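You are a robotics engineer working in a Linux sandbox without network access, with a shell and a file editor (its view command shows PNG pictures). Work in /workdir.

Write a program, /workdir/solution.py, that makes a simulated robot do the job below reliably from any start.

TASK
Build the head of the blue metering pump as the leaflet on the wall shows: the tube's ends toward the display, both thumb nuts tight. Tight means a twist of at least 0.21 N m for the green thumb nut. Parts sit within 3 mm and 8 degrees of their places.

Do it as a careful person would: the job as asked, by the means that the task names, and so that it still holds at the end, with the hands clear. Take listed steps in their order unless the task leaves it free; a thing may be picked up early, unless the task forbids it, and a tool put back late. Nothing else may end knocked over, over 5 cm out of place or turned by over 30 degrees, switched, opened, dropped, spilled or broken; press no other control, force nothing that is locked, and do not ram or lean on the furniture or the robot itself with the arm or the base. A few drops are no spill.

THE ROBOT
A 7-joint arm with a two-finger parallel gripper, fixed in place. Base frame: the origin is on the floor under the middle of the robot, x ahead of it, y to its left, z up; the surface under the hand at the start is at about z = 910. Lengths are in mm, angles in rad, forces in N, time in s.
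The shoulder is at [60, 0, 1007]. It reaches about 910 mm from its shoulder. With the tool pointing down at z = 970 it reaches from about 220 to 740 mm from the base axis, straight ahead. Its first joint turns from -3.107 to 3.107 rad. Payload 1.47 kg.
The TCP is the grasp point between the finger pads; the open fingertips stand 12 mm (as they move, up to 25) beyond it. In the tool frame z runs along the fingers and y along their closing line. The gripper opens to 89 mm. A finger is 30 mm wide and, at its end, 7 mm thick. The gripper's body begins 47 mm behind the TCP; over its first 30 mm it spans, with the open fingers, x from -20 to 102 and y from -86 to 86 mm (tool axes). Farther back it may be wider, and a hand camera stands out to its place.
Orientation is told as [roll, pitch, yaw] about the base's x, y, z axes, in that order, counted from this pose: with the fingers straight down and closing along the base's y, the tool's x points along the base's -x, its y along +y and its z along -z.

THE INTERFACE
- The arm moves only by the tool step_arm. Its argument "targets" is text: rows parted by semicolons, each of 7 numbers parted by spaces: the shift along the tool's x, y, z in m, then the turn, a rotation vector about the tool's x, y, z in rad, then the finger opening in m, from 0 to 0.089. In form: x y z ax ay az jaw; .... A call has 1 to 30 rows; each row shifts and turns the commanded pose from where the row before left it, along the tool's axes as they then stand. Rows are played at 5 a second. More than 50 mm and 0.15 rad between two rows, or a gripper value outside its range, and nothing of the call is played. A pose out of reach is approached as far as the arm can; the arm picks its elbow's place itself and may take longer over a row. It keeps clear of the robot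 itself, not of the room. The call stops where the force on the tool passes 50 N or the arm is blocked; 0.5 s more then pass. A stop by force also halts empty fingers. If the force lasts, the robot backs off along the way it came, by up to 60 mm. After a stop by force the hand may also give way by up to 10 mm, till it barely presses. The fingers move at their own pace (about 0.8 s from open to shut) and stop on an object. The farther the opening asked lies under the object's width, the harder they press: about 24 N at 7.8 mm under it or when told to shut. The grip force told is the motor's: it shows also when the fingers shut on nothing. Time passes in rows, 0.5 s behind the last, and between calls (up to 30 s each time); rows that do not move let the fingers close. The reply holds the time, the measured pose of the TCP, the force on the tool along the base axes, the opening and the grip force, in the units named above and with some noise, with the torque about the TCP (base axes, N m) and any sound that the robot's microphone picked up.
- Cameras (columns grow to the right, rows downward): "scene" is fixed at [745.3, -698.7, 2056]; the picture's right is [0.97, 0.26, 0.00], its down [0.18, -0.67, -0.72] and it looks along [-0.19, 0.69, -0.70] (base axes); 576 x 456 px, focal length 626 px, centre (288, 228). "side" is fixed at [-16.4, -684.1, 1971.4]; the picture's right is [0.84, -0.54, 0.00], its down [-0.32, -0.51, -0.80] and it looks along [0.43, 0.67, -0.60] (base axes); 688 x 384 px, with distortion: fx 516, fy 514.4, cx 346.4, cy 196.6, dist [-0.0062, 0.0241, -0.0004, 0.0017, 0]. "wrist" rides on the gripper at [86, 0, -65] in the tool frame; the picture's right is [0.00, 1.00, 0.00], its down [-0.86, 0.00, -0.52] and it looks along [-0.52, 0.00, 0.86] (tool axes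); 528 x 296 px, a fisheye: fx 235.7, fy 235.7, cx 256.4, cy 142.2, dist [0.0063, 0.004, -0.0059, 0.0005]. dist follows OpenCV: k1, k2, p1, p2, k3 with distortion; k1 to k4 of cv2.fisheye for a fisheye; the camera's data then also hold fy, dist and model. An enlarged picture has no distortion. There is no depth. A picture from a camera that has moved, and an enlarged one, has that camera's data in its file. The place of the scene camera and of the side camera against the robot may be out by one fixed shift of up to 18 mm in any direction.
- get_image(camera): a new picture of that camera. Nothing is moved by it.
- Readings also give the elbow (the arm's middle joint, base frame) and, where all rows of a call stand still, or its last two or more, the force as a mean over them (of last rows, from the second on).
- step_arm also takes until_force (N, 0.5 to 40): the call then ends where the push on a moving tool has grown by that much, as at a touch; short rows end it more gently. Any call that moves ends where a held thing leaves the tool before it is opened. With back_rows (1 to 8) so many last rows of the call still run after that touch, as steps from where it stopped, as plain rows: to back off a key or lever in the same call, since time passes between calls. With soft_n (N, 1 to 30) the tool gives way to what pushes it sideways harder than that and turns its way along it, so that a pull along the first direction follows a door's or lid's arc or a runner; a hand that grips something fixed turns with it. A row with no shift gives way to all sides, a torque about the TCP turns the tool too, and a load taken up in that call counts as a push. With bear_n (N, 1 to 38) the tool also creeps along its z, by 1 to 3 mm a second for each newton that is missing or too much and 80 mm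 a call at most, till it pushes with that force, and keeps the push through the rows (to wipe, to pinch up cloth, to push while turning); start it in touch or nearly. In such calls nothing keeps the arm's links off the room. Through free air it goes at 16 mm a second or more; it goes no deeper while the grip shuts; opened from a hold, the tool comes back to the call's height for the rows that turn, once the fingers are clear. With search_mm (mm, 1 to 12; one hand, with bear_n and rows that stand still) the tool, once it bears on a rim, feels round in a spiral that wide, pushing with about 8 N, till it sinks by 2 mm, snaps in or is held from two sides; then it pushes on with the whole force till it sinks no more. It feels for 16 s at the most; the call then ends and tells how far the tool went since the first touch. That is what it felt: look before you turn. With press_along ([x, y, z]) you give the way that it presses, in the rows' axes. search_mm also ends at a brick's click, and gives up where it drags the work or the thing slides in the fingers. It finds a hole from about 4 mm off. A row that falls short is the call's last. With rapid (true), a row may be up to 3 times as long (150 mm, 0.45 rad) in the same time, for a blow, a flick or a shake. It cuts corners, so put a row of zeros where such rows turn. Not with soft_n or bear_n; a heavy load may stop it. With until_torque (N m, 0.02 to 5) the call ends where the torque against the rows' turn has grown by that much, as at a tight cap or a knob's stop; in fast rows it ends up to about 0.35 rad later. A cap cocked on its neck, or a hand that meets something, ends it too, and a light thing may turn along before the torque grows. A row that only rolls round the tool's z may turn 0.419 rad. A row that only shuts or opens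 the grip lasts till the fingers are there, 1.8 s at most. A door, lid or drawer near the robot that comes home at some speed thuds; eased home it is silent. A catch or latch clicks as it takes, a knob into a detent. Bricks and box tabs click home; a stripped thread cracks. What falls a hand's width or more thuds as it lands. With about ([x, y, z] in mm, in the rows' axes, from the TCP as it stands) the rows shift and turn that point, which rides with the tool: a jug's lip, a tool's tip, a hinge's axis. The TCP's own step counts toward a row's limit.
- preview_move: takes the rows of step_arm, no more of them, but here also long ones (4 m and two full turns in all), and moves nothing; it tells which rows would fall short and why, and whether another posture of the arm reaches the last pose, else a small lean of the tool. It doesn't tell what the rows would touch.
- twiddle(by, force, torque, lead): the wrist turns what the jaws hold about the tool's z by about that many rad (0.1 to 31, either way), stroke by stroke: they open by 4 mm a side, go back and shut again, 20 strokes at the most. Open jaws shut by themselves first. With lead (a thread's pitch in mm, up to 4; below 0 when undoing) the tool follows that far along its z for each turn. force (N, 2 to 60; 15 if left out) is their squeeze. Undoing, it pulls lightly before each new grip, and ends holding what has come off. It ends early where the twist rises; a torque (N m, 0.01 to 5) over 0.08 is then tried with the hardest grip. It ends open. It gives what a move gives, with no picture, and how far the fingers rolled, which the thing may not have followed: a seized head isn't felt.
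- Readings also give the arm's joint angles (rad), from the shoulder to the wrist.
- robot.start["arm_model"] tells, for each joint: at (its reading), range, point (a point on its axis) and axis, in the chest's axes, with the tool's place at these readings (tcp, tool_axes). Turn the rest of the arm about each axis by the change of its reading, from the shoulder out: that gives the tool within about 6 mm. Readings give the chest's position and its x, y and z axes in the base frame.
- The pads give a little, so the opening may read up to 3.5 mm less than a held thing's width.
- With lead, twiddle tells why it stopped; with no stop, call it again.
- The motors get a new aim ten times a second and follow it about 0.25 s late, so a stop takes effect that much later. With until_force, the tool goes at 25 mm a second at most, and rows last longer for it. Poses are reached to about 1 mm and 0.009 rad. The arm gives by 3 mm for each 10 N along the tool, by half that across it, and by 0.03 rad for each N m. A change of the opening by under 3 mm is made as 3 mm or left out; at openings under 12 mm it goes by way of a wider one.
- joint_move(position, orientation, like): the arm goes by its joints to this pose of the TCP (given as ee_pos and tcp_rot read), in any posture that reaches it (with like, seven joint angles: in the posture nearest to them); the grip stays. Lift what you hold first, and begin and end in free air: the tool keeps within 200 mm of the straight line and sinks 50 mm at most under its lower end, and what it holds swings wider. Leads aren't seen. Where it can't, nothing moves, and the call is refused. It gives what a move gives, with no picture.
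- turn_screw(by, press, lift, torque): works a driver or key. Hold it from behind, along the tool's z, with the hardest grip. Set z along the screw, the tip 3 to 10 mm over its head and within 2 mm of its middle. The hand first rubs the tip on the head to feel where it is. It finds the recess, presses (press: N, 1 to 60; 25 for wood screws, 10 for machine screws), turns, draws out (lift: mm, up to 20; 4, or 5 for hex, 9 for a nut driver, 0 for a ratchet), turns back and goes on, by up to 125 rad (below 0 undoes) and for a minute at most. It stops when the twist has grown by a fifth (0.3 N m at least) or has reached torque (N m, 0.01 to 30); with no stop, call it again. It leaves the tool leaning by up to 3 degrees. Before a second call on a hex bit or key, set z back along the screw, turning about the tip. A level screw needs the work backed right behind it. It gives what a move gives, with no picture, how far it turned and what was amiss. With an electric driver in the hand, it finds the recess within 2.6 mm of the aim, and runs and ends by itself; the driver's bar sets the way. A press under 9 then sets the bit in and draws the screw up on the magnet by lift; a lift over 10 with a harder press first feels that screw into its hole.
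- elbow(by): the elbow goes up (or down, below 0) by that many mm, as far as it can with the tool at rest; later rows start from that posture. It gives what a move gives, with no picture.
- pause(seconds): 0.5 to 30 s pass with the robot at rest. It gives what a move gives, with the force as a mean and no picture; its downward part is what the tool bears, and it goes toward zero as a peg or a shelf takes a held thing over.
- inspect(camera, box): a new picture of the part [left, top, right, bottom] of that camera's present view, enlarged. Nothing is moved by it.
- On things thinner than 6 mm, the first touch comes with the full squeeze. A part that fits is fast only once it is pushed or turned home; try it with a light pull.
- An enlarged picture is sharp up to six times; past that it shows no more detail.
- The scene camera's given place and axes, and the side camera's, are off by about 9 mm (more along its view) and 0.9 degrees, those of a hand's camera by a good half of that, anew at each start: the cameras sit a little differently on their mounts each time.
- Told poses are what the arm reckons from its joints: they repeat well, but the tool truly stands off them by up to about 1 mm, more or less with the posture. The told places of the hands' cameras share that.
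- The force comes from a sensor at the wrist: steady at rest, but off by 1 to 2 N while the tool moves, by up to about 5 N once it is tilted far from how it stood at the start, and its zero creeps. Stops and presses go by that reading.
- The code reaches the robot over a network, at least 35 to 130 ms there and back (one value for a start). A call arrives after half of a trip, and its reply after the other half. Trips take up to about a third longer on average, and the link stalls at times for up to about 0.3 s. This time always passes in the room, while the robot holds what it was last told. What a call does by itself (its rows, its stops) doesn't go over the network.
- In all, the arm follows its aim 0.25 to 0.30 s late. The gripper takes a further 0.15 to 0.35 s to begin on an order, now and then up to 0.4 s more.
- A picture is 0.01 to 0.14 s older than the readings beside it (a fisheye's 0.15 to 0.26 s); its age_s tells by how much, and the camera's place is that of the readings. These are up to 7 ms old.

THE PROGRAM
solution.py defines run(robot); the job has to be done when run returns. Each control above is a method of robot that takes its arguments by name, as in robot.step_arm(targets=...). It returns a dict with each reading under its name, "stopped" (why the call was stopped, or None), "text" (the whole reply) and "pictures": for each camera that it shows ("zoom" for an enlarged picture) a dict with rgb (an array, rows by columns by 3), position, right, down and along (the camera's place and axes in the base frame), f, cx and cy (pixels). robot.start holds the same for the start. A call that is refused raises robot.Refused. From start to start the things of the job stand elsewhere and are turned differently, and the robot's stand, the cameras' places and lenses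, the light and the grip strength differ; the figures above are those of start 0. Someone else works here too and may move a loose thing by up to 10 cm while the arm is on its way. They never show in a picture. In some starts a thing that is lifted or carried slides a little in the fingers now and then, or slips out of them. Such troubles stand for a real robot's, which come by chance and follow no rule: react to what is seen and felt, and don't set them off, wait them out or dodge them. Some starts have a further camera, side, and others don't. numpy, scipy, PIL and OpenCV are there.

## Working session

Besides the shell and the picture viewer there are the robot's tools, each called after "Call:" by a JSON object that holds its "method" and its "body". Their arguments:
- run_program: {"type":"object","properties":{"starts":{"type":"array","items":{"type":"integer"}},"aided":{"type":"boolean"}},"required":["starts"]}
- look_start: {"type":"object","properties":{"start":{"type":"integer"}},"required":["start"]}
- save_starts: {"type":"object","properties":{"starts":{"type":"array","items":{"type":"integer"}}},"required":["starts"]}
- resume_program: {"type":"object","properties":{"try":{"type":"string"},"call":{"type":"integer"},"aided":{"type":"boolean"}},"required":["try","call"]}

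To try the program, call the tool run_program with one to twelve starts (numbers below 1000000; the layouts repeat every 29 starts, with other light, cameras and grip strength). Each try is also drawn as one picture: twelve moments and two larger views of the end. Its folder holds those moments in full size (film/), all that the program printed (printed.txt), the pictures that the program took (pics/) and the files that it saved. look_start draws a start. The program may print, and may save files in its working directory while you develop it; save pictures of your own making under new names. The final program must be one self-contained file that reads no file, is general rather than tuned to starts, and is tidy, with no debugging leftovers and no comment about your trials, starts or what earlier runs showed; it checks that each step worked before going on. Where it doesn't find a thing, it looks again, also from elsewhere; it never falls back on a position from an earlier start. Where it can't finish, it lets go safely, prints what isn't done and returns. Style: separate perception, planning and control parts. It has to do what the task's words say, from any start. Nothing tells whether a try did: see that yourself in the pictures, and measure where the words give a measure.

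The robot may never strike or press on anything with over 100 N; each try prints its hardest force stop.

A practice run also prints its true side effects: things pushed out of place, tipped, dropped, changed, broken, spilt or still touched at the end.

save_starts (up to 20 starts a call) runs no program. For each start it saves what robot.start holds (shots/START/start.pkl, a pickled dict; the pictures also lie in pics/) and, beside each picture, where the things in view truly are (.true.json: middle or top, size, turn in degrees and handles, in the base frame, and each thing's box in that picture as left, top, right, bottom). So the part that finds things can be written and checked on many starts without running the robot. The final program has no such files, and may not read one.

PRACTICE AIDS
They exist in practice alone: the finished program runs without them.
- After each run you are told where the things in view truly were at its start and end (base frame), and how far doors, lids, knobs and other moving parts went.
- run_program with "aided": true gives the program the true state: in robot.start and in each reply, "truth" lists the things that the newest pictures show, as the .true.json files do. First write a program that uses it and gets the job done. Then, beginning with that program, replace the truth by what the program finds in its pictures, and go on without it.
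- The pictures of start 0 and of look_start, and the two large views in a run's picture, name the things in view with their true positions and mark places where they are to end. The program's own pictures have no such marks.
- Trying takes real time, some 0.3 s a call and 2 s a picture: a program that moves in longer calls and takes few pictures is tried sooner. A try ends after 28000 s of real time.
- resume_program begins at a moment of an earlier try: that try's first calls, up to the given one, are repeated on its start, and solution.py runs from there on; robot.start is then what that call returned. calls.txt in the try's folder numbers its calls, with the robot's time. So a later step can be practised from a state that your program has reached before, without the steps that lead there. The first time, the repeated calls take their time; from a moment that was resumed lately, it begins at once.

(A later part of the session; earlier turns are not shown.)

```bash
cd /workdir; cat src/40_view.py src/42_outline.py src/44_pump.py
```

```text
# ==================================================================================================
# Perception: pictures and outlines
# ==================================================================================================

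class View:
    """A picture with its camera. The mount corrects the pose that the robot tells for it."""

    def __init__(self, picture, mount=np.eye(4), hand=None, opening=FULL_OPENING):
        self.rgb = np.asarray(picture["rgb"], np.float32)
        self.told = frame(picture["position"])
        axes = np.column_stack([picture["right"], picture["down"], picture["along"]])
        self.told[:3, :3] = Rotation.from_matrix(axes).as_matrix()
        self.focal = picture["f"]
        self.centre = np.array([picture["cx"], picture["cy"]]) - 0.5
        self.fisheye = picture["dist"] if picture.get("model") == "fisheye" else None
        self.mount, self.hand = mount, hand
        # (pose, boxes) of what may hide things from the camera
        self.blinds = [] if hand is None else [(hand, [*finger_boxes(opening), PALM])]

    def behind(self, parts=(), pump=None):
        """The same view, knowing that these parts and the pump's housing may hide things."""
        view = copy(self)
        view.blinds = self.blinds + [(part.pose, part.kind.boxes) for part in parts]
        if pump is not None:
            view.blinds.append((pump, HOUSING_BOX))
        return view

    @property
    def pose(self):
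        return self.told @ self.mount

    @property
    def eye(self):
        return self.pose[:3, 3]

    @property
    def in_hand(self):
        return inverse(self.hand) @ self.told

    def pixels(self, local):
        """Pixels of points that are given in the camera's own axes."""
        if self.fisheye is None:
            return self.centre + self.focal * local[:, :2] / np.maximum(local[:, 2:], 1e-3)
        across = np.maximum(np.hypot(local[:, 0], local[:, 1]), 1e-9)
        angle = np.minimum(np.arctan2(across, local[:, 2]), 1.5)
        radius = angle * np.polyval([*self.fisheye[::-1], 1.0], angle ** 2)
        return self.centre + self.focal * local[:, :2] * (radius / across)[:, None]

    def project(self, points):
        return self.pixels(apply(inverse(self.pose), points))

    def onto_level(self, points, height):
        """Where the lines of sight through the points meet a level plane."""
        sight = points - self.eye
        return self.eye + sight * (height - self.eye[2]) / sight[:, 2:]

    def sees(self, points):
        """Which points lie in the picture and are not hidden."""
        pixels = self.project(points)
        seen = ((pixels > 1) & (pixels < np.array(self.rgb.shape[1::-1]) - 2)).all(axis=1)
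        for pose, boxes in self.blinds:
            local = inverse(pose)
            seen[seen] = ~screened(apply(local, self.eye), apply(local, points[seen]), boxes)
        return seen

    def sample(self, pixels, image=None):
        pixels = pixels.astype(np.float32)
        return cv2.remap(self.rgb if image is None else image, pixels[..., 0], pixels[..., 1],
                         cv2.INTER_LINEAR, borderMode=cv2.BORDER_REPLICATE)

    def from_above(self, grid):
        """The picture laid onto a level grid, and which of the grid's cells it really shows."""
        points = grid.points.reshape(-1, 3)
        shrink = grid.pitch * self.focal / np.linalg.norm(grid.middle - self.eye)
        image = cv2.GaussianBlur(self.rgb, (0, 0), max(0.4 * shrink, 0.1))
        shape = (grid.size, grid.size)
        image = self.sample(self.project(points).reshape(*shape, 2), image)
        return image, self.sees(points).reshape(shape) & (image.max(axis=2) > 6)


class Grid:
    """A level square of cells; rows run along the base's y and columns along its x."""

    def __init__(self, middle, half, pitch):
        self.middle, self.half, self.pitch = np.asarray(middle, float), half, pitch
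        self.size = 2 * int(half / pitch) + 1
        self.corner = self.middle - self.size // 2 * pitch * np.array([1, 1, 0])
        rows, columns = np.indices((self.size, self.size))
        self.points = self.corner + pitch * np.dstack([columns, rows, 0 * rows])

    def place(self, row, column):
        return self.corner + self.pitch * np.array([column, row, 0.0])

    def cells(self, points):
        """(column, row) of the cells under the points."""
        return np.rint((points - self.corner)[:, :2] / self.pitch).astype(np.int32)


def contrast(slopes, tones):
    """Colour slopes weighed by their tones; where either tone will do, their plain size."""
    return np.where(tones.any(axis=-1), (slopes * tones).sum(axis=-1),
                    np.sqrt((slopes ** 2).mean(axis=-1)))


def match(view, outlines, radius):
    """Which of the outlines agrees best with the picture, and under what level shift."""
    points = outlines[0][:, :3]
    extent = np.linalg.norm(points - points.mean(axis=0), axis=1).max()
    grid = Grid((*points.mean(axis=0)[:2], np.median(points[:, 2])), radius + 2.5 * extent,
                max(extent / 45, 0.45))
    image, seen = view.from_above(grid)
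    slopes = np.stack([ndimage.gaussian_filter(image, (1.1, 1.1, 0), order=(*order, 0))
                       for order in ((0, 1), (1, 0))], axis=2) * seen[..., None, None]
    tones = np.unique(np.vstack(outlines)[:, 6:], axis=0)
    fields = np.stack([slopes @ (tone if tone.any() else LIGHT) for tone in tones])
    fields /= np.linalg.norm(fields, axis=-1, keepdims=True) + 1.5
    span = int(radius / grid.pitch)
    windows = np.lib.stride_tricks.sliding_window_view(
        fields.astype(np.float32), (2 * span + 1, 2 * span + 1), axis=(1, 2))
    best = (-np.inf, None, None)
    for index, outline in enumerate(outlines):
        level = view.onto_level(outline[:, :3], grid.middle[2])
        along = view.onto_level(outline[:, :3] + 0.1 * outline[:, 3:6], grid.middle[2]) - level
        left = along[:, [1, 0]] * [-1, 1] / (np.linalg.norm(along, axis=1, keepdims=True) + 1e-9)
        cells = np.clip(grid.cells(level) - span, 0, grid.size - 2 * span - 1)
        tone_of = np.abs(outline[:, None, 6:] - tones).sum(axis=2).argmin(axis=1)
        agreement = np.einsum("nkij,nk->nij", windows[tone_of, cells[:, 1], cells[:, 0]],
                              left.astype(np.float32))
        either = ~outline[:, 6:].any(axis=1)
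        agreement[either] = np.abs(agreement[either])
        score = agreement.mean(axis=0)
        row, column = np.unravel_index(score.argmax(), score.shape)
        if score[row, column] > best[0]:
            shift = frame(grid.pitch * np.array([column - span, row - span, 0]))
            best = (score[row, column], index, shift)
    return best[1:]


class Edges:
    """The picture's edges that lie within a reach (mm) of an outline at a trial pose."""

    def __init__(self, view, outline, pose, reach):
        outline = outline[view.sees(apply(pose, outline[:, :3]))]
        self.view, self.points = view, outline[:, :3]
        self.scale = view.focal / np.linalg.norm(pose[:3, 3] - view.eye)
        expected = view.project(apply(pose, self.points))
        along = view.project(apply(pose, self.points + 0.1 * outline[:, 3:6])) - expected
        along /= np.linalg.norm(along, axis=1, keepdims=True)
        self.normals = along[:, ::-1] * [1, -1]
        count = int(2 * max(reach * self.scale, 2.0)) + 4
        offsets = np.arange(-count, count + 1) / 2
        pixels = expected[:, None] + offsets[:, None] * self.normals[:, None]
        profiles = sum(view.sample(pixels + side * along[:, None]) for side in (-1, 0, 1)) / 3
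        slopes = 2 * ndimage.gaussian_filter1d(profiles, 1.8, axis=1, order=1)[:, 3:-3]
        strength = contrast(slopes, outline[:, None, 6:])
        peak = np.clip(strength.argmax(axis=1), 1, strength.shape[1] - 2)
        a, b, c = (strength[np.arange(len(peak)), peak + k] for k in (-1, 0, 1))
        offset = offsets[peak + 3] + 0.25 * (a - c) / np.minimum(a - 2 * b + c, -1e-6)
        self.found = (b > 1.0) & (b >= a) & (b >= c)
        self.pixels = expected + np.where(self.found, offset, 0)[:, None] * self.normals

    def errors(self, pose, mount=None):
        """How far (mm) the outline at this pose lies off the edges."""
        camera = self.view.pose if mount is None else self.view.told @ mount
        pixels = self.view.pixels(apply(inverse(camera) @ pose, self.points))
        return (((pixels - self.pixels) * self.normals).sum(axis=1) / self.scale)[self.found]

    def agreement(self, pose):
        """The share of the visible outline that has an edge right on it."""
        return (np.abs(self.errors(pose)) < max(0.35, 1.2 / self.scale)).sum() / len(self.points)


def adjust(errors, change, doubt, spread):
    """Robust least squares: the change that removes the errors, held back by its prior doubt."""
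    doubt = np.asarray(doubt, float)
    for _ in range(4):
        now = errors(change)
        slopes = np.column_stack([(errors(change + step) - now) / 1e-3
                                  for step in np.diag(1e-3 * doubt)])
        weighted = slopes.T / (1 + (now / spread) ** 2) ** 2 / (2 * spread) ** 2
        change = change - doubt * np.linalg.solve(weighted @ slopes + np.eye(len(doubt)),
                                                  weighted @ now + change / doubt)
    return change


def fit(views, outline, guess, doubt, reaches=(2.5, 1.2, 0.6)):
    """Refines a pose, doubted by so much along and about its own axes; also gives the agreement."""
    change = np.zeros(6)
    for reach in (*reaches, None):
        pose = guess @ nudge(change)
        edges = [Edges(view, outline, pose, reach or 1.2) for view in views
                 if view.sees(apply(pose, outline[:, :3])).mean() > 0.15]
        if not edges:
            return guess, 0.0
        if reach is None:
            return pose, np.mean([each.agreement(pose) for each in edges])
        change = adjust(lambda c: np.concatenate([each.errors(guess @ nudge(c)) for each in edges]),
                        change, doubt, reach / 3)


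def refine(views, part, doubt, axes=None, reaches=(2.5, 1.2, 0.6)):
    """Fits a part whose pose is doubted in the given axes (else level ones through its middle)."""
    axes = frame(part.middle) if axes is None else axes
    outline = placed(part.outline(views[0].eye), inverse(axes))
    pose, agreement = fit(views, outline, axes, doubt, reaches)
    return part.moved(pose @ inverse(axes)), agreement


def refine_freely(views, part):
    """Fits a part that may rest on other things, at any height and slant."""
    return refine(views, replace(part, askew=True), (6, 6, 12, 0.2, 0.2, 0.06),
                  reaches=(8, 5, 3, 2, 1))


def level_doubt(part, shift, turn):
    """The doubt in the pose of a part that rests on a known level."""
    return shift, shift, 0.4, 1e-3, 1e-3, turn if part.turns else 1e-3


def locate(view, part, radius):
    """Finds a part that may have been turned, and shifted by up to the radius, where it lies."""
    step = max(1.3 / part.kind.radius, 0.05)
    yaws = np.arange(-PI / part.turns, PI / part.turns, step) if part.turns else [0.0]
    trials = [part.moved(frame(part.middle, yaw) @ frame(-part.middle)) for yaw in yaws]
    index, shift = match(view, [trial.outline(view.eye) for trial in trials], radius)
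    return refine([view], trials[index].moved(shift), level_doubt(part, 2, step))


def find_in_hand(view, held):
    """Finds a part (hand frame) where it sits in the fingers; it may have sagged or slid down."""
    part = held.moved(view.hand)
    found, agreement = refine([view], part, (1.5, 1, 0.4, 0.004, 0.01, 0.01), view.hand)
    if agreement < 0.8:
        pads = view.hand @ frame((0, 0, -18))
        trials = [part.moved(raised(pads, -slide) @ frame(lean=tilt) @ inverse(pads))
                  for tilt, slide in product(np.arange(-0.3, 0.31, 0.025), range(0, 13, 2))]
        index, _ = match(view, [trial.outline(view.eye) for trial in trials], 1.5)
        slid, better = refine([view], trials[index], (1e-3, 1, 3, 0.004, 0.05, 0.01), pads)
        if better > agreement + 0.12:
            found, agreement = slid, better
    return found.moved(inverse(view.hand)), agreement


# ==================================================================================================
# Perception: the pump
# ==================================================================================================

def blueness(rgb):
    return np.log((rgb[..., 2] + 8) / (rgb[..., 0] + 8))


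def spot_pump(view, height):
    """Middles of the blue things within reach that are about as large as the pump."""
    grid = Grid((*SHOULDER[:2], height - 18), 800, 4.0)
    image, seen = view.from_above(grid)
    blue = seen & (blueness(image) > np.median(blueness(view.rgb)) + 0.35)
    blue = cv2.morphologyEx(blue.astype(np.uint8), cv2.MORPH_CLOSE, np.ones((11, 11)))
    spots = []
    for contour in cv2.findContours(blue, cv2.RETR_EXTERNAL, cv2.CHAIN_APPROX_SIMPLE)[0]:
        (column, row), sides, _ = cv2.minAreaRect(contour)
        spot = grid.place(row, column) + (0, 0, 18)
        if 100 < grid.pitch * max(sides) < 300 and 250 < np.linalg.norm(spot - SHOULDER) < 700:
            spots.append((np.prod(sides), spot))
    return [spot for _, spot in sorted(spots, key=lambda entry: -entry[0])]


def find_plate(view, around, radius, fitted):
    """The pose of the pump's top plate near a point, up to half a turn; None if it is not there."""
    trials = [frame(around, yaw) for yaw in np.arange(0, PI, 0.05)]
    index, shift = match(view, [placed(PLATE, trial) for trial in trials], radius)
    guess = shift @ trials[index]
    clear = view.behind(part.moved(guess @ frame(yaw=yaw)) for part in fitted for yaw in (0, PI))
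    pose, agreement = fit([clear], PLATE, guess, (5, 5, 10, 1e-3, 1e-3, 0.05), (5, 2, 1))
    shown = view.sees(apply(pose, PLATE[:, :3])).mean()
    return pose if agreement > 0.6 and shown > 0.5 else None


def calibrate(views, pump, fitted):
    """From many views of the plate: how the camera really sits on the hand, and the pump's pose."""
    plates = [(view, find_plate(view, pump[:3, 3], 25, fitted)) for view in views]
    edges = [Edges(view, PLATE, plate @ frame(yaw=0 if plate[:3, 0] @ pump[:3, 0] > 0 else PI), 1.0)
             for view, plate in plates if plate is not None]
    if len(edges) < 5:
        raise Setback("the pump's plate was seen too seldom")

    def errors(change):
        plate, mount = pump @ nudge(change[6:]), nudge(change[:6])
        return np.concatenate([each.errors(plate, mount) for each in edges])

    change, doubt = np.zeros(12), (4, 4, 4, 0.01, 0.01, 0.01, 9, 9, 9, 2e-4, 2e-4, 0.02)
    for spread in (8.0, 2.0, 0.7):
        change = adjust(errors, change, doubt, spread)
    if np.median(np.abs(errors(change))) > 0.8:
        raise Setback("the views of the pump do not agree")
    return nudge(change[:6]), pump @ nudge(change[6:])


def face_the_display(views, pump):
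    """The pump's pose with its display toward -x, judged by the long side that was seen best."""
    face = np.array([[(-HOUSING[0], y, z) for y in range(-65, 66, 2)] for z in range(-50, -2, 2)])
    sights = []
    for view, pose in product(views, (pump, pump @ frame(yaw=PI))):
        points = apply(pose, face.reshape(-1, 3))
        eye = apply(inverse(pose), view.eye) - face.mean(axis=(0, 1))
        if view.sees(points).mean() > 0.9:
            blue = blueness(view.sample(view.project(points).reshape(*face.shape[:2], 2)))
            panel = (blue[:12] < np.percentile(blue, 85) - 0.25).mean()
            sights.append((-eye[0] / np.linalg.norm(eye), panel, pose))
    slant, panel, pose = max(sights, key=lambda sight: sight[0], default=(0, 0, None))
    if slant < 0.1 or 0.15 < panel < 0.4:
        raise Setback("the pump's display was not made out")
    return pose if panel >= 0.4 else pose @ frame(yaw=PI)


def find_seated(views, pump, seat, height):
    """The part for this seat (pump's frame), if most views show it at that height over the seat."""
    expected = seat.moved(raised(pump, height))
    sights = [refine([view], expected, level_doubt(seat, 0.7, 0.03), reaches=(1.5, 0.8))
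              for view in views]
    turns = [yaw_of(inverse(expected.pose) @ part.pose) for part, agreement in sights
             if agreement > 0.5 and gap(part.pose, expected.pose) < 2.5]
    if 2 * len(turns) <= len(views):
        return None
    return Part(seat.kind, seat.pose @ frame(yaw=np.median(turns)))
```

```bash
cd /workdir; cat src/46_bench.py src/60_arm.py; cat dev/log.py dev/res.py dev/one.py dev/mod.py
```

```text
# ==================================================================================================
# Perception: the bench
# ==================================================================================================

def mosaic(views, grid):
    """The colour that most views give each cell, as a multiple of the bench's own colour."""
    middle = np.linalg.norm(grid.points - grid.middle, axis=2) < 260
    layers = []
    for view in views:
        image, seen = view.from_above(grid)
        own = np.median(image[seen & middle], axis=0)
        layers.append(np.where(seen[..., None], (image + 3) / (own + 3), np.inf))
    count = np.isfinite(layers).sum(axis=0, keepdims=True)
    colours = np.take_along_axis(np.sort(layers, axis=0), np.maximum(count - 1, 0) // 2, axis=0)[0]
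    return np.where(count[0] > 0, colours, 0.01)


def sweep(views, grid, heights):
    """For each height over the grid: how well the views agree on an edge there, from 0 to 1."""
    floor = Grid(grid.middle, 2 * grid.half, grid.pitch)
    floors = []
    for view in views:
        image, seen = view.from_above(floor)
        seen = ndimage.binary_erosion(seen, iterations=4)
        floors.append(np.dstack([np.log(image.mean(axis=2) + 5), seen]).astype(np.float32))
    for height in heights:
        total, power, count = 0, 0, 0
        for view, image in zip(views, floors):
            stretch = 1 / (1 - height / (view.eye[2] - grid.middle[2]))
            shift = (view.eye + stretch * (grid.corner - view.eye) - floor.corner)[:2] / grid.pitch
            layer = cv2.warpAffine(image, np.column_stack([stretch * np.eye(2), shift]),
                                   (grid.size, grid.size),
                                   flags=cv2.INTER_LINEAR | cv2.WARP_INVERSE_MAP)
            grey, seen = cv2.GaussianBlur(layer[..., 0], (0, 0), 0.8), layer[..., 1] > 0.99
            slope = np.array([cv2.Sobel(grey, -1, 1, 0), cv2.Sobel(grey, -1, 0, 1)])
            slope *= seen / (cv2.magnitude(*slope) + 0.12)
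            total, power, count = total + slope, power + slope ** 2, count + seen
        pairs = (total ** 2 - power).sum(axis=0) / np.maximum(count * (count - 1), 20)
        yield cv2.GaussianBlur(pairs, (0, 0), 2.5)


def identify(views, kind, spot, radius):
    """The way of lying near a spot that the three best views agree with most, and how well."""
    body = apply(spot, kind.solid)
    views = sorted(views, key=lambda view: np.linalg.norm(view.eye - spot[:3, 3])
                   - 2000 * view.sees(body).mean())
    rated = []
    for lie in kind.lies:
        part, _ = locate(views[0], Part(kind, spot @ lie, spot[2, 3]), radius)
        agreements = [refine([view], part, level_doubt(part, 1.5, 0.03))[1] for view in views[:3]]
        rated.append((part, np.mean(agreements)))
    return max(rated, key=lambda entry: entry[1] - 0.08 * entry[0].toppled)


def patches(mask, grid, kind):
    """(row, column) of the mask's patches that are of a kind's size; small ones may touch."""
    mask = cv2.morphologyEx(mask.astype(np.uint8), cv2.MORPH_CLOSE, np.ones((3, 3)))
    contours = cv2.findContours(mask, cv2.RETR_EXTERNAL, cv2.CHAIN_APPROX_SIMPLE)[0]
    if kind.drums:
        depth = ndimage.distance_transform_edt(cv2.drawContours(mask, contours, -1, 1, cv2.FILLED))
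        depth = grid.pitch * ndimage.gaussian_filter(depth, 1.0)
        peaks = depth == ndimage.maximum_filter(depth, 9)
        return np.argwhere(peaks & (depth > 4.5) & (depth < kind.radius + 4))
    rectangles = [cv2.minAreaRect(contour) for contour in contours]
    sizes = [grid.pitch * (np.sort(sides)[::-1] + 1) for _, sides, _ in rectangles]
    return [middle[::-1] for (middle, _, _), size in zip(rectangles, sizes)
            if (size > 0.6 * np.array(kind.size)).all() and size[0] < 1.3 * kind.size[0] + 15]


def spot_parts(views, grid, colours, bench):
    """The parts that seem to lie on the bench, going by colour, size and outline."""
    light = colours.mean(axis=2)
    parts = []
    for kind in sorted(KINDS, key=lambda kind: -kind.radius):
        mask = kind.shows(light, *np.moveaxis(colours / light[..., None], 2, 0))
        for row, column in patches(mask, grid, kind):
            spot = frame((*grid.place(row, column)[:2], bench))
            part, agreement = identify(views, kind, spot, 4 + 0.35 * kind.radius)
            apart = all(other.distance_to(part.middle) > 4 for other in parts)
            if agreement > (0.73 if part.toppled else 0.6) and apart:
                parts.append(part)
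    return parts


def find_stray(views, pump, fitted, seat):
    """A part for this seat that has dropped onto the plate or the part under the seat, or None."""
    twins = [part.moved(pump) for part in fitted if part.kind is seat.kind]
    views = [view.behind(twins) for view in views]
    spots = product((-45, -15, 15, 45), (-54, -18, 18, 54), (0, seat.pose[2, 3]))
    part, agreement = max((identify(views, seat.kind, pump @ frame(spot), 19) for spot in spots),
                          key=lambda entry: entry[1])
    return part if agreement > 0.6 else None


def find_askew(views, pump, seat):
    """A large part for this seat that has dropped onto the pump and rests there anyhow, or None."""
    views = sorted(views, key=lambda view: -view.sees(apply(pump, PUMP_SOLID)).mean())[:7]
    above = min(views, key=lambda view: gap(view.pose, pump))
    middle = apply(pump, seat.middle)
    part = Part(seat.kind, frame(-middle) @ pump @ seat.pose, pump[2, 3])
    rises = np.arange(0, seat.kind.entry - seat.pose[2, 3] + 1, 12)
    yaws = np.arange(-0.8, 0.8, max(2.2 / seat.kind.radius, 0.05))
    sights = []
    for lean, roll in product(np.linspace(-0.4, 0.4, 5), repeat=2):
        trials = [part.moved(frame(middle + (0, 0, rise), 0, lean, roll) @ frame(yaw=yaw))
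                  for rise, yaw in product(rises, yaws)]
        index, shift = match(above, [trial.outline(above.eye) for trial in trials], 65)
        sights.append(refine_freely(views, trials[index].moved(shift)))
    part, agreement = max(sights, key=lambda sight: sight[1])
    return part if agreement > 0.55 else None


def find_again(view, part):
    """Finds a loose part from close by, also if it was moved a little or rests on something."""
    if part.askew:
        return refine_freely([view], part)
    found, agreement = identify([view], part.kind, part.spot, 30)
    if agreement < 0.7 and not part.kind.drums:
        propped, better = refine_freely([view], found)
        if better > agreement + 0.15:
            return propped, better
    return found, agreement


def plain_cells(colours):
    """The cells that have the bench's own colour, in light or in shadow."""
    light = colours.mean(axis=2)
    return (np.abs(colours / light[..., None] - 1).max(axis=2) < 0.06) & (abs(light - 0.9) < 0.45)


def bare_top(colours):
    """The largest patch of plain cells."""
    labels, _ = ndimage.label(ndimage.binary_opening(plain_cells(colours), iterations=4))
    return labels == np.bincount(labels[labels > 0]).argmax()


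def find_clearings(grid, colours, bench):
    """Spots of the bench, not far from the pump, that have nothing near them."""
    free = grid.pitch * ndimage.distance_transform_edt(bare_top(colours)) > 40
    free &= np.linalg.norm(grid.points - grid.middle, axis=2) < 250
    return [(x, y, bench) for x, y, _ in grid.points[::15, ::15][free[::15, ::15]]]


def find_clutter(views, grid, colours, pump, parts):
    """Points that fill what else stands on the bench, and the walls round it."""
    bench, plain = pump[2, 3] - PLATE_HEIGHT, plain_cells(colours)

    # Glass shows little, so a faint edge counts where the thing also has a foot to stand on.
    needed = np.where(plain, 0.37, 0.17)
    heights = np.arange(8, 240, 4.0)
    floor = Grid((*grid.middle[:2], bench), grid.half, grid.pitch)
    scores = np.array(list(sweep(views, floor, heights)))
    peaks = (scores > needed) & (scores >= ndimage.maximum_filter1d(scores, 5, axis=0))
    tops = (peaks * heights[:, None, None]).max(axis=0)

    known = np.zeros(tops.shape, np.uint8)
    for solid in (apply(pump, 1.18 * PUMP_SOLID), *[part.solid for part in parts]):
        cv2.fillConvexPoly(known, cv2.convexHull(grid.cells(solid)), 1)
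    room = np.vstack([np.argwhere(bare_top(colours))[:, ::-1], grid.cells([np.zeros(3)])])
    room = cv2.convexHull(room.astype(np.int32))
    inside = cv2.fillConvexPoly(np.zeros_like(known), room, 1) > 0
    tops[ndimage.binary_dilation(known, iterations=6) | ~inside] = 0
    tops[(tops < 30) & (plain | ndimage.binary_dilation(known, iterations=14))] = 0     # shadows
    tops = ndimage.grey_opening(tops, size=2)
    patches, _ = ndimage.label(tops > 10, np.ones((3, 3)))
    tops[np.bincount(patches.ravel())[patches] < 12] = 0

    tops = ndimage.maximum_filter(tops, size=3)[::2, ::2]
    things = np.column_stack([grid.points[::2, ::2, :2][tops > 10], bench + 3 + tops[tops > 10]])
    corners = [grid.place(row, column)[:2] for column, row in [*room[:, 0], room[0, 0]]]
    walls = np.vstack([np.linspace(a, b, int(np.linalg.norm(b - a) / 12) + 1, endpoint=False)
                       for a, b in zip(corners, corners[1:])])
    walls = np.column_stack([walls, np.full(len(walls), bench + 450)])
    return extrude(things, bench), extrude(walls, bench)


@dataclass
class Scene:
    pump: np.ndarray
    fitted: list            # parts at their seats, in the pump's frame
    loose: list
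    clearings: list
    clutter: np.ndarray
    walls: np.ndarray

    @property
    def bench(self):
        return self.pump[2, 3] - PLATE_HEIGHT

    def things(self, but=None):
        """Points that fill everything on the bench, but for one loose part."""
        parts = [*self.loose, *[part.moved(self.pump) for part in self.fitted]]
        return np.vstack([apply(self.pump, PUMP_SOLID), self.clutter,
                          *[part.solid for part in parts if part is not but]])

    def obstacles(self, level, but=None):
        """The things and walls that stand up over a level."""
        points = np.vstack([self.things(but), self.walls])
        return points[points[:, 2] > level + 1]


def map_bench(views, pump, fitted):
    bench = pump[2, 3] - PLATE_HEIGHT
    views = [view.behind(pump=pump) for view in views]
    grid = Grid((*pump[:2, 3], bench + 18), 440, 2.0)
    colours = mosaic(views, grid)
    loose = [part for part in spot_parts(views, grid, colours, bench) if gap(part.pose, pump) > 65]
    return Scene(pump, fitted, loose, find_clearings(grid, colours, bench),
                 *find_clutter(views, grid, colours, pump, loose))


# ==================================================================================================
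# Control
# ==================================================================================================

FELL_SHORT = "the arm fell short"


def numbers(values):
    return " ".join(f"{value:.6f}" for value in values)


class Arm:
    """Moves the hand, works the fingers and takes pictures."""

    def __init__(self, robot):
        self.robot = robot
        self.reading = robot.start
        self.jaw = min(self.width, FULL_OPENING)
        self.aim = self.pose
        self.mount = np.eye(4)
        self.lens = self.picture()

    @property
    def pose(self):
        pose = frame(self.reading["ee_pos"])
        pose[:3, :3] = Rotation.from_euler("xyz", self.reading["tcp_rot"]).as_matrix()
        return pose

    @property
    def width(self):
        return self.reading["width"]

    @property
    def winding(self):
        """The present winding, with the last joint telling which way round the hand is turned."""
        told = -self.reading["joint angles"][6]
        return told + wrap(winding(self.pose) - told)

    def call(self, control, **arguments):
        try:
            return getattr(self.robot, control)(**arguments)
        except self.robot.Refused as refusal:
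            self.aim = self.pose
            raise Setback(f"the robot refused {control}: {refusal}") from refusal

    def follow(self, poses, **options):
        """Runs through closely spaced poses; returns why the robot stopped early, if it did.

        The joints stick a little, so the commanded pose is reckoned by averaging the readings.
        """
        for first in range(0, len(poses), 30):
            rows = []
            for pose in poses[first:first + 30]:
                step = change_of(TOOL_IN_HAND @ inverse(self.aim) @ pose @ TOOL_IN_HAND)
                rows.append(numbers([*step[:3] / 1000, *step[3:], self.jaw / 1000]))
                self.aim = pose
            self.reading = self.call("step_arm", targets="; ".join(rows), **options)
            error = change_of(inverse(self.aim) @ self.pose)
            short = np.linalg.norm(error[:3]) > 6 or np.linalg.norm(error[3:]) > 0.06
            if self.reading["stopped"] or short:
                self.aim = self.pose
                return self.reading["stopped"] or FELL_SHORT
        self.aim = self.aim @ nudge(0.35 * error)
        return None

    def move(self, *stations, step=40.0, **options):
        """Goes through the stations in straight lines and comes to rest."""
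        poses = trace(self.aim, self.winding, stations, step)
        stop = self.follow(poses + poses[-1:] * 2, **options)
        if stop is FELL_SHORT and self.raise_elbow():
            reached = np.argmin([distance(self.aim, pose) for pose in poses])
            poses = trace(self.aim, self.winding, poses[reached:], step)
            stop = self.follow(poses + poses[-1:] * 2, **options)
        return stop

    def raise_elbow(self):
        """Brings the elbow back up if the hand's turns have swung it out; tells if they had."""
        swung = abs(np.cross(outward(self.aim[:3, 3]), self.reading["elbow"] - SHOULDER)[2]) > 60
        if swung:
            self.reading = self.call("elbow", by=200)
            self.aim = self.pose
        return swung

    def grip(self, opening):
        self.jaw = float(np.clip(opening, 0, FULL_OPENING))
        self.follow([self.aim])

    def feel_for_hole(self):
        """Works the held part into its hole, then eases off what still strains it sideways."""
        self.follow([self.aim] * 2, bear_n=6, search_mm=3)
        self.follow([self.aim] * 4, soft_n=1.5)
        self.aim = self.pose

    def screw_down(self, torque):
        """Turns the nut between the fingers until it is tight; returns the twist that it took."""
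        for _ in range(5):
            self.reading = self.call("twiddle", by=25, lead=THREAD_PITCH, torque=torque)
            self.aim, self.jaw, stop = self.pose, self.width, self.reading["stopped"]
            if stop:
                told = re.search(r"about ([\d.]+) N m", stop)
                return float(told[1]) if told else torque * ("rose to the torque" in stop)
        return 0.0

    def picture(self, camera="wrist"):
        picture = self.call("get_image", camera=camera)["pictures"][camera]
        if camera != "wrist":
            return View(picture)
        return View(picture, self.mount, self.pose, self.width)

    def close_up(self, point, radius):
        """An enlarged wrist picture of the ball of this radius round the point."""
        local = apply(inverse(self.pose @ self.lens.in_hand @ self.mount), [point])
        half = np.clip(self.lens.focal * radius / np.linalg.norm(local), 44, 146)
        size = np.array(self.lens.rgb.shape[1::-1])
        middle = np.clip(self.lens.pixels(local)[0], half, size - half)
        box = [int(round(value)) for value in (*(middle - half), *(middle + half))]
        picture = self.call("inspect", camera="wrist", box=box)["pictures"]["zoom"]
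        return View(picture, self.mount, self.pose, self.width)




# ---- development logging ----
import sys, pickle, traceback, os
np.set_printoptions(precision=2, suppress=True, linewidth=200)
def _p(T): return f"[{T[0,3]:.1f} {T[1,3]:.1f} {T[2,3]:.1f} y{np.degrees(yaw_of(T)):.0f} l{np.degrees(slant_of(T)[0]):.0f}]"
def _c(T): return change_of(T)*[1,1,1,57.3,57.3,57.3]
class _Proxy:
    def __init__(s, robot): s.r=robot; s.start=robot.start; s.Refused=robot.Refused; s.n=globals().get('_N0',0); s.t=0; s.truth=None; s.low=False
    def __getattr__(s, name):
        def call(**k):
            r=getattr(s.r,name)(**k); s.n+=1; s.t=r.get('time_s',s.t)
            if r.get('truth'): s.truth=r['truth']
            if name not in ('inspect','get_image','preview_move'):
                with open('joints.txt','a') as f: print(s.n,name[:4],r['ee_pos'],r['tcp_rot'],r['joint angles'],r['elbow'],r['width'],r['stopped'] or '',*[l for l in r['text'].split('\n') if 'short' in l or 'reach' in l],file=f)
            snd=[l for l in r['text'].split('\n') if l.startswith('heard')]
            if r.get('stopped') or snd or name in ('twiddle','elbow') or 'search_mm' in k or 'soft_n' in k:
                print(f"  #{s.n} t={s.t} {name[:4]} {' '.join(f'{a}={b}' for a,b in k.items() if a not in ('targets','by','lead','torque'))} STOP={str(r.get('stopped')).split(';')[0][:70]} {snd or ''} {r.get('ee_pos')} w={r.get('width')} F={r.get('ft_force')}", *[l for l in r['text'].split('\n') if l.startswith('fingers')])
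            if 'elbow' in r and r['elbow'][2]<1130 and not s.low: print('  LOW ELBOW',s.n,r['elbow'])
            if 'elbow' in r: s.low=r['elbow'][2]<1130
            return r
        return call
_R=None; _recs=[]; _states={}; _quiet=[0]; _A=None
def _pk(x): return ('part',x.kind.name,x.pose.copy()) if isinstance(x,Part) else x
def _vw(v): return dict(v.__dict__,rgb=cv2.imencode('.png',v.rgb.astype(np.uint8))[1])
def _wrap_fn(name, show, rec=False, hush=True):
    f=globals()[name]
    def g(*a,**k):
        a0=[_pk(x) for x in a[1:]]
        _quiet[0]+=hush
        try: out=f(*a,**k)
        finally: _quiet[0]-=hush
        if _quiet[0]: return out
        m=show(out,*a,**k)
        if m: print(f"  #{_R.n} {name}: {m}")
        if m and rec: _recs.append((_R.n,name,_vw(a[0][0] if isinstance(a[0],list) else a[0]),[x.name if isinstance(x,Kind) else x for x in a0],[_pk(x) for x in out]))
        return out
    globals()[name]=g
def _snap(A):
    sc=A.scene
    return dict(mount=A.arm.mount,fitted=[_pk(p) for p in A.fitted],held=_pk(A.held),origin=A.origin,jaw=A.arm.jaw,aim=A.arm.aim,
                scene=sc and (sc.pump,[_pk(p) for p in sc.loose],sc.clutter.astype(np.int16),sc.walls.astype(np.int16)))
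def _wrap_m(cls,name,say=True):
    f=getattr(cls,name)
    def g(self,*a,**k):
        global _A; _A=self
        if say: print(f"#{_R.n} t={_R.t} {name} {a[0].kind.name if a and hasattr(a[0],'kind') else ''} at {_p(self.arm.pose)}")
        _states[_R.n]=(name,[_pk(x) for x in a],_snap(self))
        return f(self,*a,**k)
    setattr(cls,name,g)
def _scene(s,views,*a):
    _recs.append((_R.n,'survey',[_vw(v) for v in views],s.pump,[_pk(p) for p in s.fitted]))
    return f"pump {_p(s.pump)} "+'; '.join(p.kind.name[:3]+_p(frame(p.middle,yaw_of(p.pose),*slant_of(p.pose))) for p in s.loose)
_wrap_fn('map_bench',_scene)
_wrap_fn('identify',lambda o,v,kind,spot,r: f"{kind.name} off={o[0].pose[:2,3]-spot[:2,3]} at {o[0].middle} tilt={np.degrees(o[0].tilt):.0f} agree={o[1]:.2f}",True)
def _stray(o,views,pump,fitted,seat):
    _recs.append((_R.n,'stray',[_vw(v) for v in views],pump,[_pk(p) for p in fitted]))
    return 'None' if o is None else f"{o.middle} tilt={np.degrees(o.tilt):.0f}"
_wrap_fn('find_stray',_stray)
_wrap_fn('find_askew',lambda o,views,pump,seat: _stray(o,views,pump,[],seat))
_wrap_fn('plan_righting',lambda o,scene,part,tried: f"hand={_p(part.pose@o[0])} wind={winding(part.pose@o[0]):.2f} room={clearance(part.pose@o[0],hand_boxes(part.kind.width+SPREAD),scene.obstacles(part.level,part)):.1f} land={_p(o[1])} wind={winding(o[1]):.2f} room={clearance(o[1],hand_boxes(part.kind.width+SPREAD),scene.obstacles(scene.bench,part)):.1f}")
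_wrap_fn('find_in_hand',lambda o,v,held: f"{held.kind.name} change={o[0].middle-held.middle} {_c(o[0].pose@inverse(held.pose))[3:]} agree={o[1]:.2f}",True)
_wrap_fn('refine',lambda o,v,part,*a,**k: f"{part.kind.name} off={o[0].middle-part.middle} agree={o[1]:.2f}" ,True)
_wrap_fn('refine_freely',lambda o,v,part: f"{part.kind.name} at {o[0].middle} tilt={np.degrees(o[0].tilt):.0f} agree={o[1]:.2f}",True)
_f=find_seated
def find_seated(views,pump,seat,height):
    if len(views)==1: return _f(views,pump,seat,height)
    _quiet[0]+=1
    try: out=_f(views,pump,seat,height)
    finally: _quiet[0]-=1
    if out: print('  ALREADY SEATED',seat.kind.name,height)
    return out
_wrap_fn('calibrate',lambda o,*a: f"mount={_c(o[0])}")
_wrap_fn('find_plate',lambda o,*a: None if o is not None else 'NONE')
_wrap_fn('fit',lambda o,v,outline,guess,*a: f"plate change={o[0][:3,3]-guess[:3,3]} {np.degrees(yaw_of(o[0])-yaw_of(guess)):.2f} n={v[0].sees(apply(o[0],outline[:,:3])).sum()} agree={o[1]:.2f}")
_wrap_fn('plan_transfer',lambda o,scene,part,seat,tried: f"hand={_p(part.pose@o[0])} roll={slant_of(part.pose@o[0])[1]:.2f} wind={winding(part.pose@o[0]):.2f} head={headroom(part.pose@o[0]):.0f} room={clearance(part.pose@o[0],hand_boxes(part.kind.width+SPREAD),np.vstack([scene.things(but=part),scene.walls])):.1f} seat={_p(scene.pump@o[1]@o[0])}")
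def _route(o,scene,start,w,goal,opening,held):
    if o[1]<8: return f"top={max(T[2,3] for T in o[0]):.0f} room={o[1]:.1f}"
_wrap_fn('plan_route',_route)
for _n in ('survey','install','insert','tighten','let_go','set_down'): _wrap_m(Assembler,_n)
_run=run
def run(robot):
    global _R
    out=sys.stdout; sys.stdout=open('log.txt','w',buffering=1); _R=_Proxy(robot)
    try: _run(_R)
    except Exception: traceback.print_exc(file=sys.stdout); print('CRASH')
    pickle.dump(_recs,open('recs.pkl','wb')); pickle.dump(_states,open('states.pkl','wb'))
    sys.stdout=out
    print(' | '.join(l.strip().replace('; looking again','')[:60] for l in open('log.txt') if not l.startswith((' ','#')))[-500:])
"""python3 res.py run:call ... [extra.py]: builds solution.py for resuming those runs at those calls."""
import sys,pickle,numpy as np,mod
table={}
for arg in [a for a in sys.argv[1:] if ':' in a]:
    run,call=arg.split(':'); call=int(call)
    st=pickle.load(open(f'/workdir/runs/{run}/states.pkl','rb'))
    k=max(n for n in st if n<=call); s=st[k][2]
    t=[float(l.split()[1]) for l in open(f'/workdir/runs/{run}/calls.txt') if l.split()[0]==str(call)][0]
    table[t]=(call,[(p[1],p[2].tolist()) for p in s['fitted']])
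    print(arg,t,'fitted',[p[1] for p in s['fitted']])
txt=f'''
_TABLE={table}
_init=Assembler.__init__
def _preset(self,robot):
    call,fitted=_TABLE[min(_TABLE,key=lambda t:abs(t-robot.start['time_s']))]
    robot.n=call
    _init(self,robot)
    K={{k.name:k for k in KINDS}}
    self.fitted=[Part(K[n],np.array(T)) for n,T in fitted]
    self.arm.move(*climb(self.arm.aim, BENCH_HEIGHT + 300))
Assembler.__init__=_preset
'''
open('/tmp/res_part.py','w').write(txt)
open('/workdir/solution.py','w').write(mod.source(['/tmp/res_part.py',*[a for a in sys.argv[1:] if ':' not in a],'/workdir/dev/log.py']))

_install=Assembler.install
def _one(self,step):
    _install(self,step)
    if len([p for p in self.fitted if p.kind is step.kind])==sum(s.kind is step.kind for s in STEPS): raise SystemExit
Assembler.install=_one
_build=Assembler.build
def _b(self):
    try: _build(self)
    except SystemExit: pass
Assembler.build=_b
import glob,sys,types
def source(extra=()):
    return ''.join(open(f).read() for f in sorted(glob.glob('/workdir/src/[0-9]*.py'))+list(extra))
def load():
    m=types.ModuleType('sol'); sys.modules['sol']=m
    src=source(); open('/tmp/sol.py','w').write(src)
    exec(compile(src,'/tmp/sol.py','exec'),m.__dict__); return m
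if __name__=='__main__':
    open('/workdir/solution.py','w').write(source(sys.argv[1:]).rstrip()+'\n')
```

```bash
cd /workdir/dev; ls ../runs | tail -20; python3 res.py 042_start15:246 042_start18:122; cat ../runs/042_start15/log.txt | sed -n 60,120p | cut -c1-220
```

```text
034_start2
035_start11
036_start2
037_start4
038_start13
039_start4
040_start13
041_start14
042_start15
042_start16
042_start17
042_start18
042_start39
042_start40
042_start41
042_start42
042_start43
042_start58
042_start59
042_start60
042_start15:246 433.2 fitted ['rotor', 'roller', 'roller', 'roller', 'roller', 'cassette']
042_start18:122 187.4 fitted ['rotor', 'roller', 'roller', 'roller', 'roller']
#174 t=274.1 insert cassette at [74.3 519.5 946.4 y21 l-0]
  #176 fit: plate change=[-0.02  0.07  0.09] -0.03 n=64 agree=1.00
  #177 find_in_hand: cassette change=[ 4.21 -0.31 -6.57] [ 0.    3.53 -0.11] agree=0.85
  #181 t=287.5 step until_force=5 STOP=stopped in row 11: the force on the tool changed by as much as was ask  [297.1, 564.8, 1068.1] w=33.8 F=[0.0, 0.2, 1.1]
  #182 t=304.8 step bear_n=6 search_mm=3 STOP=None  [296.1, 562.8, 1067.9] w=33.8 F=[1.9, -0.7, 5.8]
  #183 t=306.2 step soft_n=1.5 STOP=None  [295.7, 562.7, 1067.9] w=33.8 F=[1.5, -0.9, 6.0]
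  #184 t=307.9 step until_force=5 STOP=stopped in row 6: the force on the tool changed by as much as was aske  [295.3, 563.5, 1067.9] w=33.8 F=[0.2, 0.4, 0.9]
  #185 t=325.1 step bear_n=6 search_mm=3 STOP=None  [293.1, 560.7, 1067.8] w=33.8 F=[1.5, 0.1, 6.6]
  #186 t=326.5 step soft_n=1.5 STOP=None  [293.0, 560.5, 1067.8] w=33.8 F=[2.3, 0.4, 6.3]
  #187 t=328.2 step until_force=5 STOP=stopped in row 6: the force on the tool changed by as much as was aske  [292.2, 560.6, 1067.9] w=33.8 F=[-0.5, 0.4, 1.6]
cassette: it has slid off beside its seat
#187 t=328.2 let_go  at [292.2 560.6 1067.9 y-45 l-3]
#187 t=328.2 set_down  at [292.2 560.6 1067.9 y-45 l-3]
#191 t=340.4 survey  at [74.7 518.7 1210.2 y21 l-0]
  #226 calibrate: mount=[ 2.04 -6.15  6.69  0.06  0.66  0.  ]
  #226 map_bench: pump [350.2 520.1 977.9 y45 l-0] cov[389.9 663.2 931.1 y-44 l-0]; cas[129.4 546.3 924.9 y21 l-0]; thu[412.9 292.5 917.9 y-0 l0]; thu[413.1 390.9 917.9 y0 l0]
#226 t=378.1 install cassette at [337.7 498.3 1123.4 y-10 l-0]
  #227 plan_transfer: hand=[73.0 519.1 946.6 y21 l-0] wind=1.96 head=278 room=15.0 seat=[302.5 560.7 1014.7 y-45 l-0]
  #229 identify: cassette off=[-0.37 -0.1 ] at [129.08 546.19 924.88] tilt=0 agree=0.99
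  #232 refine: cassette off=[ 0.43  0.2  -0.05] agree=0.92
#233 t=404.5 insert cassette at [72.7 518.3 945.7 y21 l-0]
  #235 fit: plate change=[-0.57  0.31  0.22] 0.02 n=64 agree=1.00
  #236 find_in_hand: cassette change=[-0.73 -0.31 -0.26] [ 0.01  0.11 -0.  ] agree=0.92
  #240 t=418.6 step until_force=5 STOP=stopped in row 17: the force on the tool changed by as much as was ask  [301.8, 561.1, 1038.9] w=33.8 F=[-0.3, 0.1, 1.0]
  #241 t=427.7 step bear_n=6 search_mm=3 STOP=stopped in row 2: it sank and bears again, or is held from two sides  [301.7, 560.3, 1014.5] w=33.8 F=[1.0, -1.1, 0.4]
  #242 t=429.1 step soft_n=1.5 STOP=None  [301.8, 560.3, 1014.5] w=33.8 F=[0.0, 0.0, 0.4]
  #246 refine: cassette off=[-0.47  0.1  -0.22] agree=0.85
#246 t=433.1 install cover at [302.2 560.6 1086.3 y-45 l3]
  #247 plan_transfer: hand=[414.1 639.9 944.7 y-44 l26] wind=1.31 head=-65 room=-3.3 seat=[373.4 496.6 1024.7 y-45 l26]
  #247 plan_route: top=1086 room=-22.8
cover: there is no free way for the hand
#247 t=434.6 let_go  at [302.1 560.7 1086.2 y-45 l3]
#248 t=436.8 survey  at [270.3 486.6 1209.7 y-45 l3]
  #283 calibrate: mount=[ 2.38 -6.52  7.21 -0.02  0.58 -0.01]
  #283 map_bench: pump [349.7 520.0 977.5 y45 l-0] cov[389.7 662.6 930.5 y-44 l-0]; thu[412.3 292.5 917.4 y-0 l0]; thu[412.6 390.6 917.4 y-0 l0]
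#283 t=472.7 install cover at [336.5 497.7 1122.6 y-10 l-0]
  #284 plan_transfer: hand=[413.9 639.4 944.1 y-44 l26] wind=1.31 head=-61 room=-3.4 seat=[373.5 496.3 1024.0 y-45 l26]
  #284 plan_route: top=1123 room=-20.1
cover: there is no free way for the hand
#284 t=486.8 let_go  at [336.5 497.7 1122.5 y-10 l-0]
#285 t=489.1 survey  at [312.3 454.2 1209.8 y-10 l-0]
  #320 calibrate: mount=[ 2.66 -6.23  7.21  0.05  0.52 -0.01]
  #320 map_bench: pump [349.6 520.3 977.6 y45 l-0] cov[389.1 662.8 930.8 y-44 l-0]; thu[411.9 292.6 917.6 y-0 l0]; thu[412.5 390.8 917.6 y-0 l0]
#320 t=526.0 install cover at [337.1 498.5 1122.0 y-10 l0]
  #321 plan_transfer: hand=[413.4 639.6 944.3 y-44 l26] wind=1.31 head=-61 room=-3.8 seat=[373.4 496.6 1024.2 y-45 l26]
  #321 plan_route: top=1122 room=-19.5
cover: there is no free way for the hand
#321 t=540.5 let_go  at [337.2 498.5 1122.0 y-10 l0]
#322 t=542.6 survey  at [313.0 454.8 1209.6 y-10 l0]
  #357 calibrate: mount=[ 2.71 -5.55  6.77  0.16  0.52  0.03]
  #357 map_bench: pump [349.9 520.2 978.1 y45 l-0] cov[389.9 663.1 931.1 y-44 l-0]; thu[412.6 292.7 918.0 y-0 l0]; thu[412.9 390.5 918.0 y-0 l-0]
#357 t=579.4 install cover at [338.1 497.8 1122.5 y-10 l0]
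  #358 plan_transfer: hand=[414.1 639.8 944.7 y-44 l26] wind=1.31 head=-66 room=-3.3 seat=[373.7 496.6 1024.7 y-45 l26]
  #358 plan_route: top=1123 room=-23.6
cover: there is no free way for the hand
#358 t=593.2 let_go  at [338.1 497.8 1122.5 y-10 l0]
#359 t=595.5 survey  at [313.3 454.3 1210.0 y-10 l0]
  #394 calibrate: mount=[ 2.8  -6.12  7.11  0.08  0.52  0.01]
  #394 map_bench: pump [349.8 520.2 977.7 y45 l-0] cov[389.8 663.0 930.7 y-44 l-0]; thu[412.2 292.7 917.7 y-0 l0]; thu[412.6 390.8 917.6 y0 l0]
#394 t=632.6 install cover at [338.3 497.8 1123.4 y-10 l-0]
  #395 plan_transfer: hand=[414.0 639.8 944.3 y-44 l26] wind=1.31 head=-67 room=-3.3 seat=[373.6 496.5 1024.3 y-45 l26]
```

Call:
{"method": "resume_program", "body": {"try": "042_start15", "call": 246}}

```text
start 15: the program ran to its end; ended at 1076 s after 205 calls; force stops 0; side effects: none; picture: runs/043_start15/film.png
truly, at the start (base frame, mm): yellow pump rotor middle [178.0, 402.0, 924.0], turned 104.0 degrees; pump roller middle [261.0, 290.0, 919.0], turned 178.0 degrees; pump roller middle [374.0, 362.0, 919.0], turned 9.0 degrees; pump roller middle [292.0, 369.0, 919.0], turned -93.0 degrees; pump roller middle [458.0, 411.0, 919.0], turned 28.0 degrees; red tube cassette middle [130.0, 548.0, 925.0], turned 21.0 degrees; clear pump cover middle [389.0, 663.0, 931.0], turned -44.0 degrees; green thumb nut middle [412.0, 292.0, 918.0], turned 0.0 degrees; green thumb nut middle [413.0, 390.0, 918.0], turned -157.0 degrees; metering pump middle [350.0, 520.0, 971.0], turned -45.0 degrees
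truly, at the end (base frame, mm): yellow pump rotor middle [350.0, 520.0, 992.0], turned 44.0 degrees; pump roller middle [364.0, 505.0, 997.0], turned -167.0 degrees; pump roller middle [335.0, 536.0, 997.0], turned 59.0 degrees; pump roller middle [334.0, 505.0, 997.0], turned -73.0 degrees; pump roller middle [365.0, 535.0, 997.0], turned 9.0 degrees; red tube cassette middle [350.0, 521.0, 993.0], turned -45.0 degrees; clear pump cover middle [349.0, 520.0, 1011.0], turned -45.0 degrees; green thumb nut middle [312.0, 557.0, 1022.0], turned -3.0 degrees; green thumb nut middle [387.0, 483.0, 1022.0], turned -97.0 degrees; metering pump middle [350.0, 520.0, 971.0], turned -45.0 degrees; cover rest middle [390.0, 663.0, 919.0], turned -44.0 degrees; medium measuring cylinder middle [544.0, 658.0, 1010.0], turned -45.0 degrees; kitchen scale tare button middle [388.0, 763.0, 929.0], slid to -0.0 (shut 0.0, open 2.0)
truly, parts that move: kitchen scale tare button slides from 0 (shut) to 2 (open) mm: -0 at the start, -0 to -0 on the way, -0 at the end
cover: it is not seen at its seat | thumb nut: it is not between the fingers | The pump head is built.
```

Call:
{"method": "resume_program", "body": {"try": "042_start18", "call": 122}}

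```text
start 18: the program ran to its end; ended at 715 s after 131 calls; force stops 0; side effects: none; picture: runs/044_start18/film.png
truly, at the start (base frame, mm): yellow pump rotor middle [193.0, 439.0, 924.0], turned -65.0 degrees; pump roller middle [258.0, 520.0, 919.0], turned -135.0 degrees; pump roller middle [326.0, 408.0, 919.0], turned -24.0 degrees; pump roller middle [343.0, 462.0, 919.0], turned -58.0 degrees; pump roller middle [621.0, 279.0, 919.0], turned -118.0 degrees; red tube cassette middle [176.0, 629.0, 925.0], turned 179.0 degrees; clear pump cover middle [351.0, 705.0, 931.0], turned -55.0 degrees; green thumb nut middle [460.0, 300.0, 918.0], turned -56.0 degrees; green thumb nut middle [520.0, 445.0, 918.0], turned 81.0 degrees; metering pump middle [421.0, 520.0, 971.0], turned -45.0 degrees; cover rest middle [351.0, 705.0, 919.0], turned -55.0 degrees
truly, at the end (base frame, mm): yellow pump rotor middle [420.0, 520.0, 992.0], turned -46.0 degrees; pump roller middle [405.0, 505.0, 997.0], turned -150.0 degrees; pump roller middle [405.0, 536.0, 997.0], turned -7.0 degrees; pump roller middle [436.0, 536.0, 997.0], turned -9.0 degrees; pump roller middle [436.0, 505.0, 997.0], turned -167.0 degrees; red tube cassette middle [421.0, 521.0, 993.0], turned -45.0 degrees; clear pump cover middle [421.0, 520.0, 1011.0], turned -45.0 degrees; green thumb nut middle [383.0, 557.0, 1022.0], turned -61.0 degrees; green thumb nut middle [458.0, 482.0, 1022.0], turned 47.0 degrees; metering pump middle [421.0, 520.0, 971.0], turned -45.0 degrees; cover rest middle [352.0, 706.0, 919.0], turned -55.0 degrees; medium measuring cylinder middle [615.0, 658.0, 1010.0], turned -45.0 degrees; kitchen scale tare button middle [459.0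, 763.0, 929.0], slid to -0.0 (shut 0.0, open 2.0)
truly, parts that move: kitchen scale tare button slides from 0 (shut) to 2 (open) mm: -0 at the start, -0 to -0 on the way, -0 at the end; top wide drawer slides from 0 (shut) to 420 (open) mm: 0 at the start, 0 to 0 on the way, 0 at the end; middle wide drawer slides from 0 (shut) to 420 (open) mm: 0 at the start, 0 to 0 on the way, 0 at the end
The pump head is built.
```

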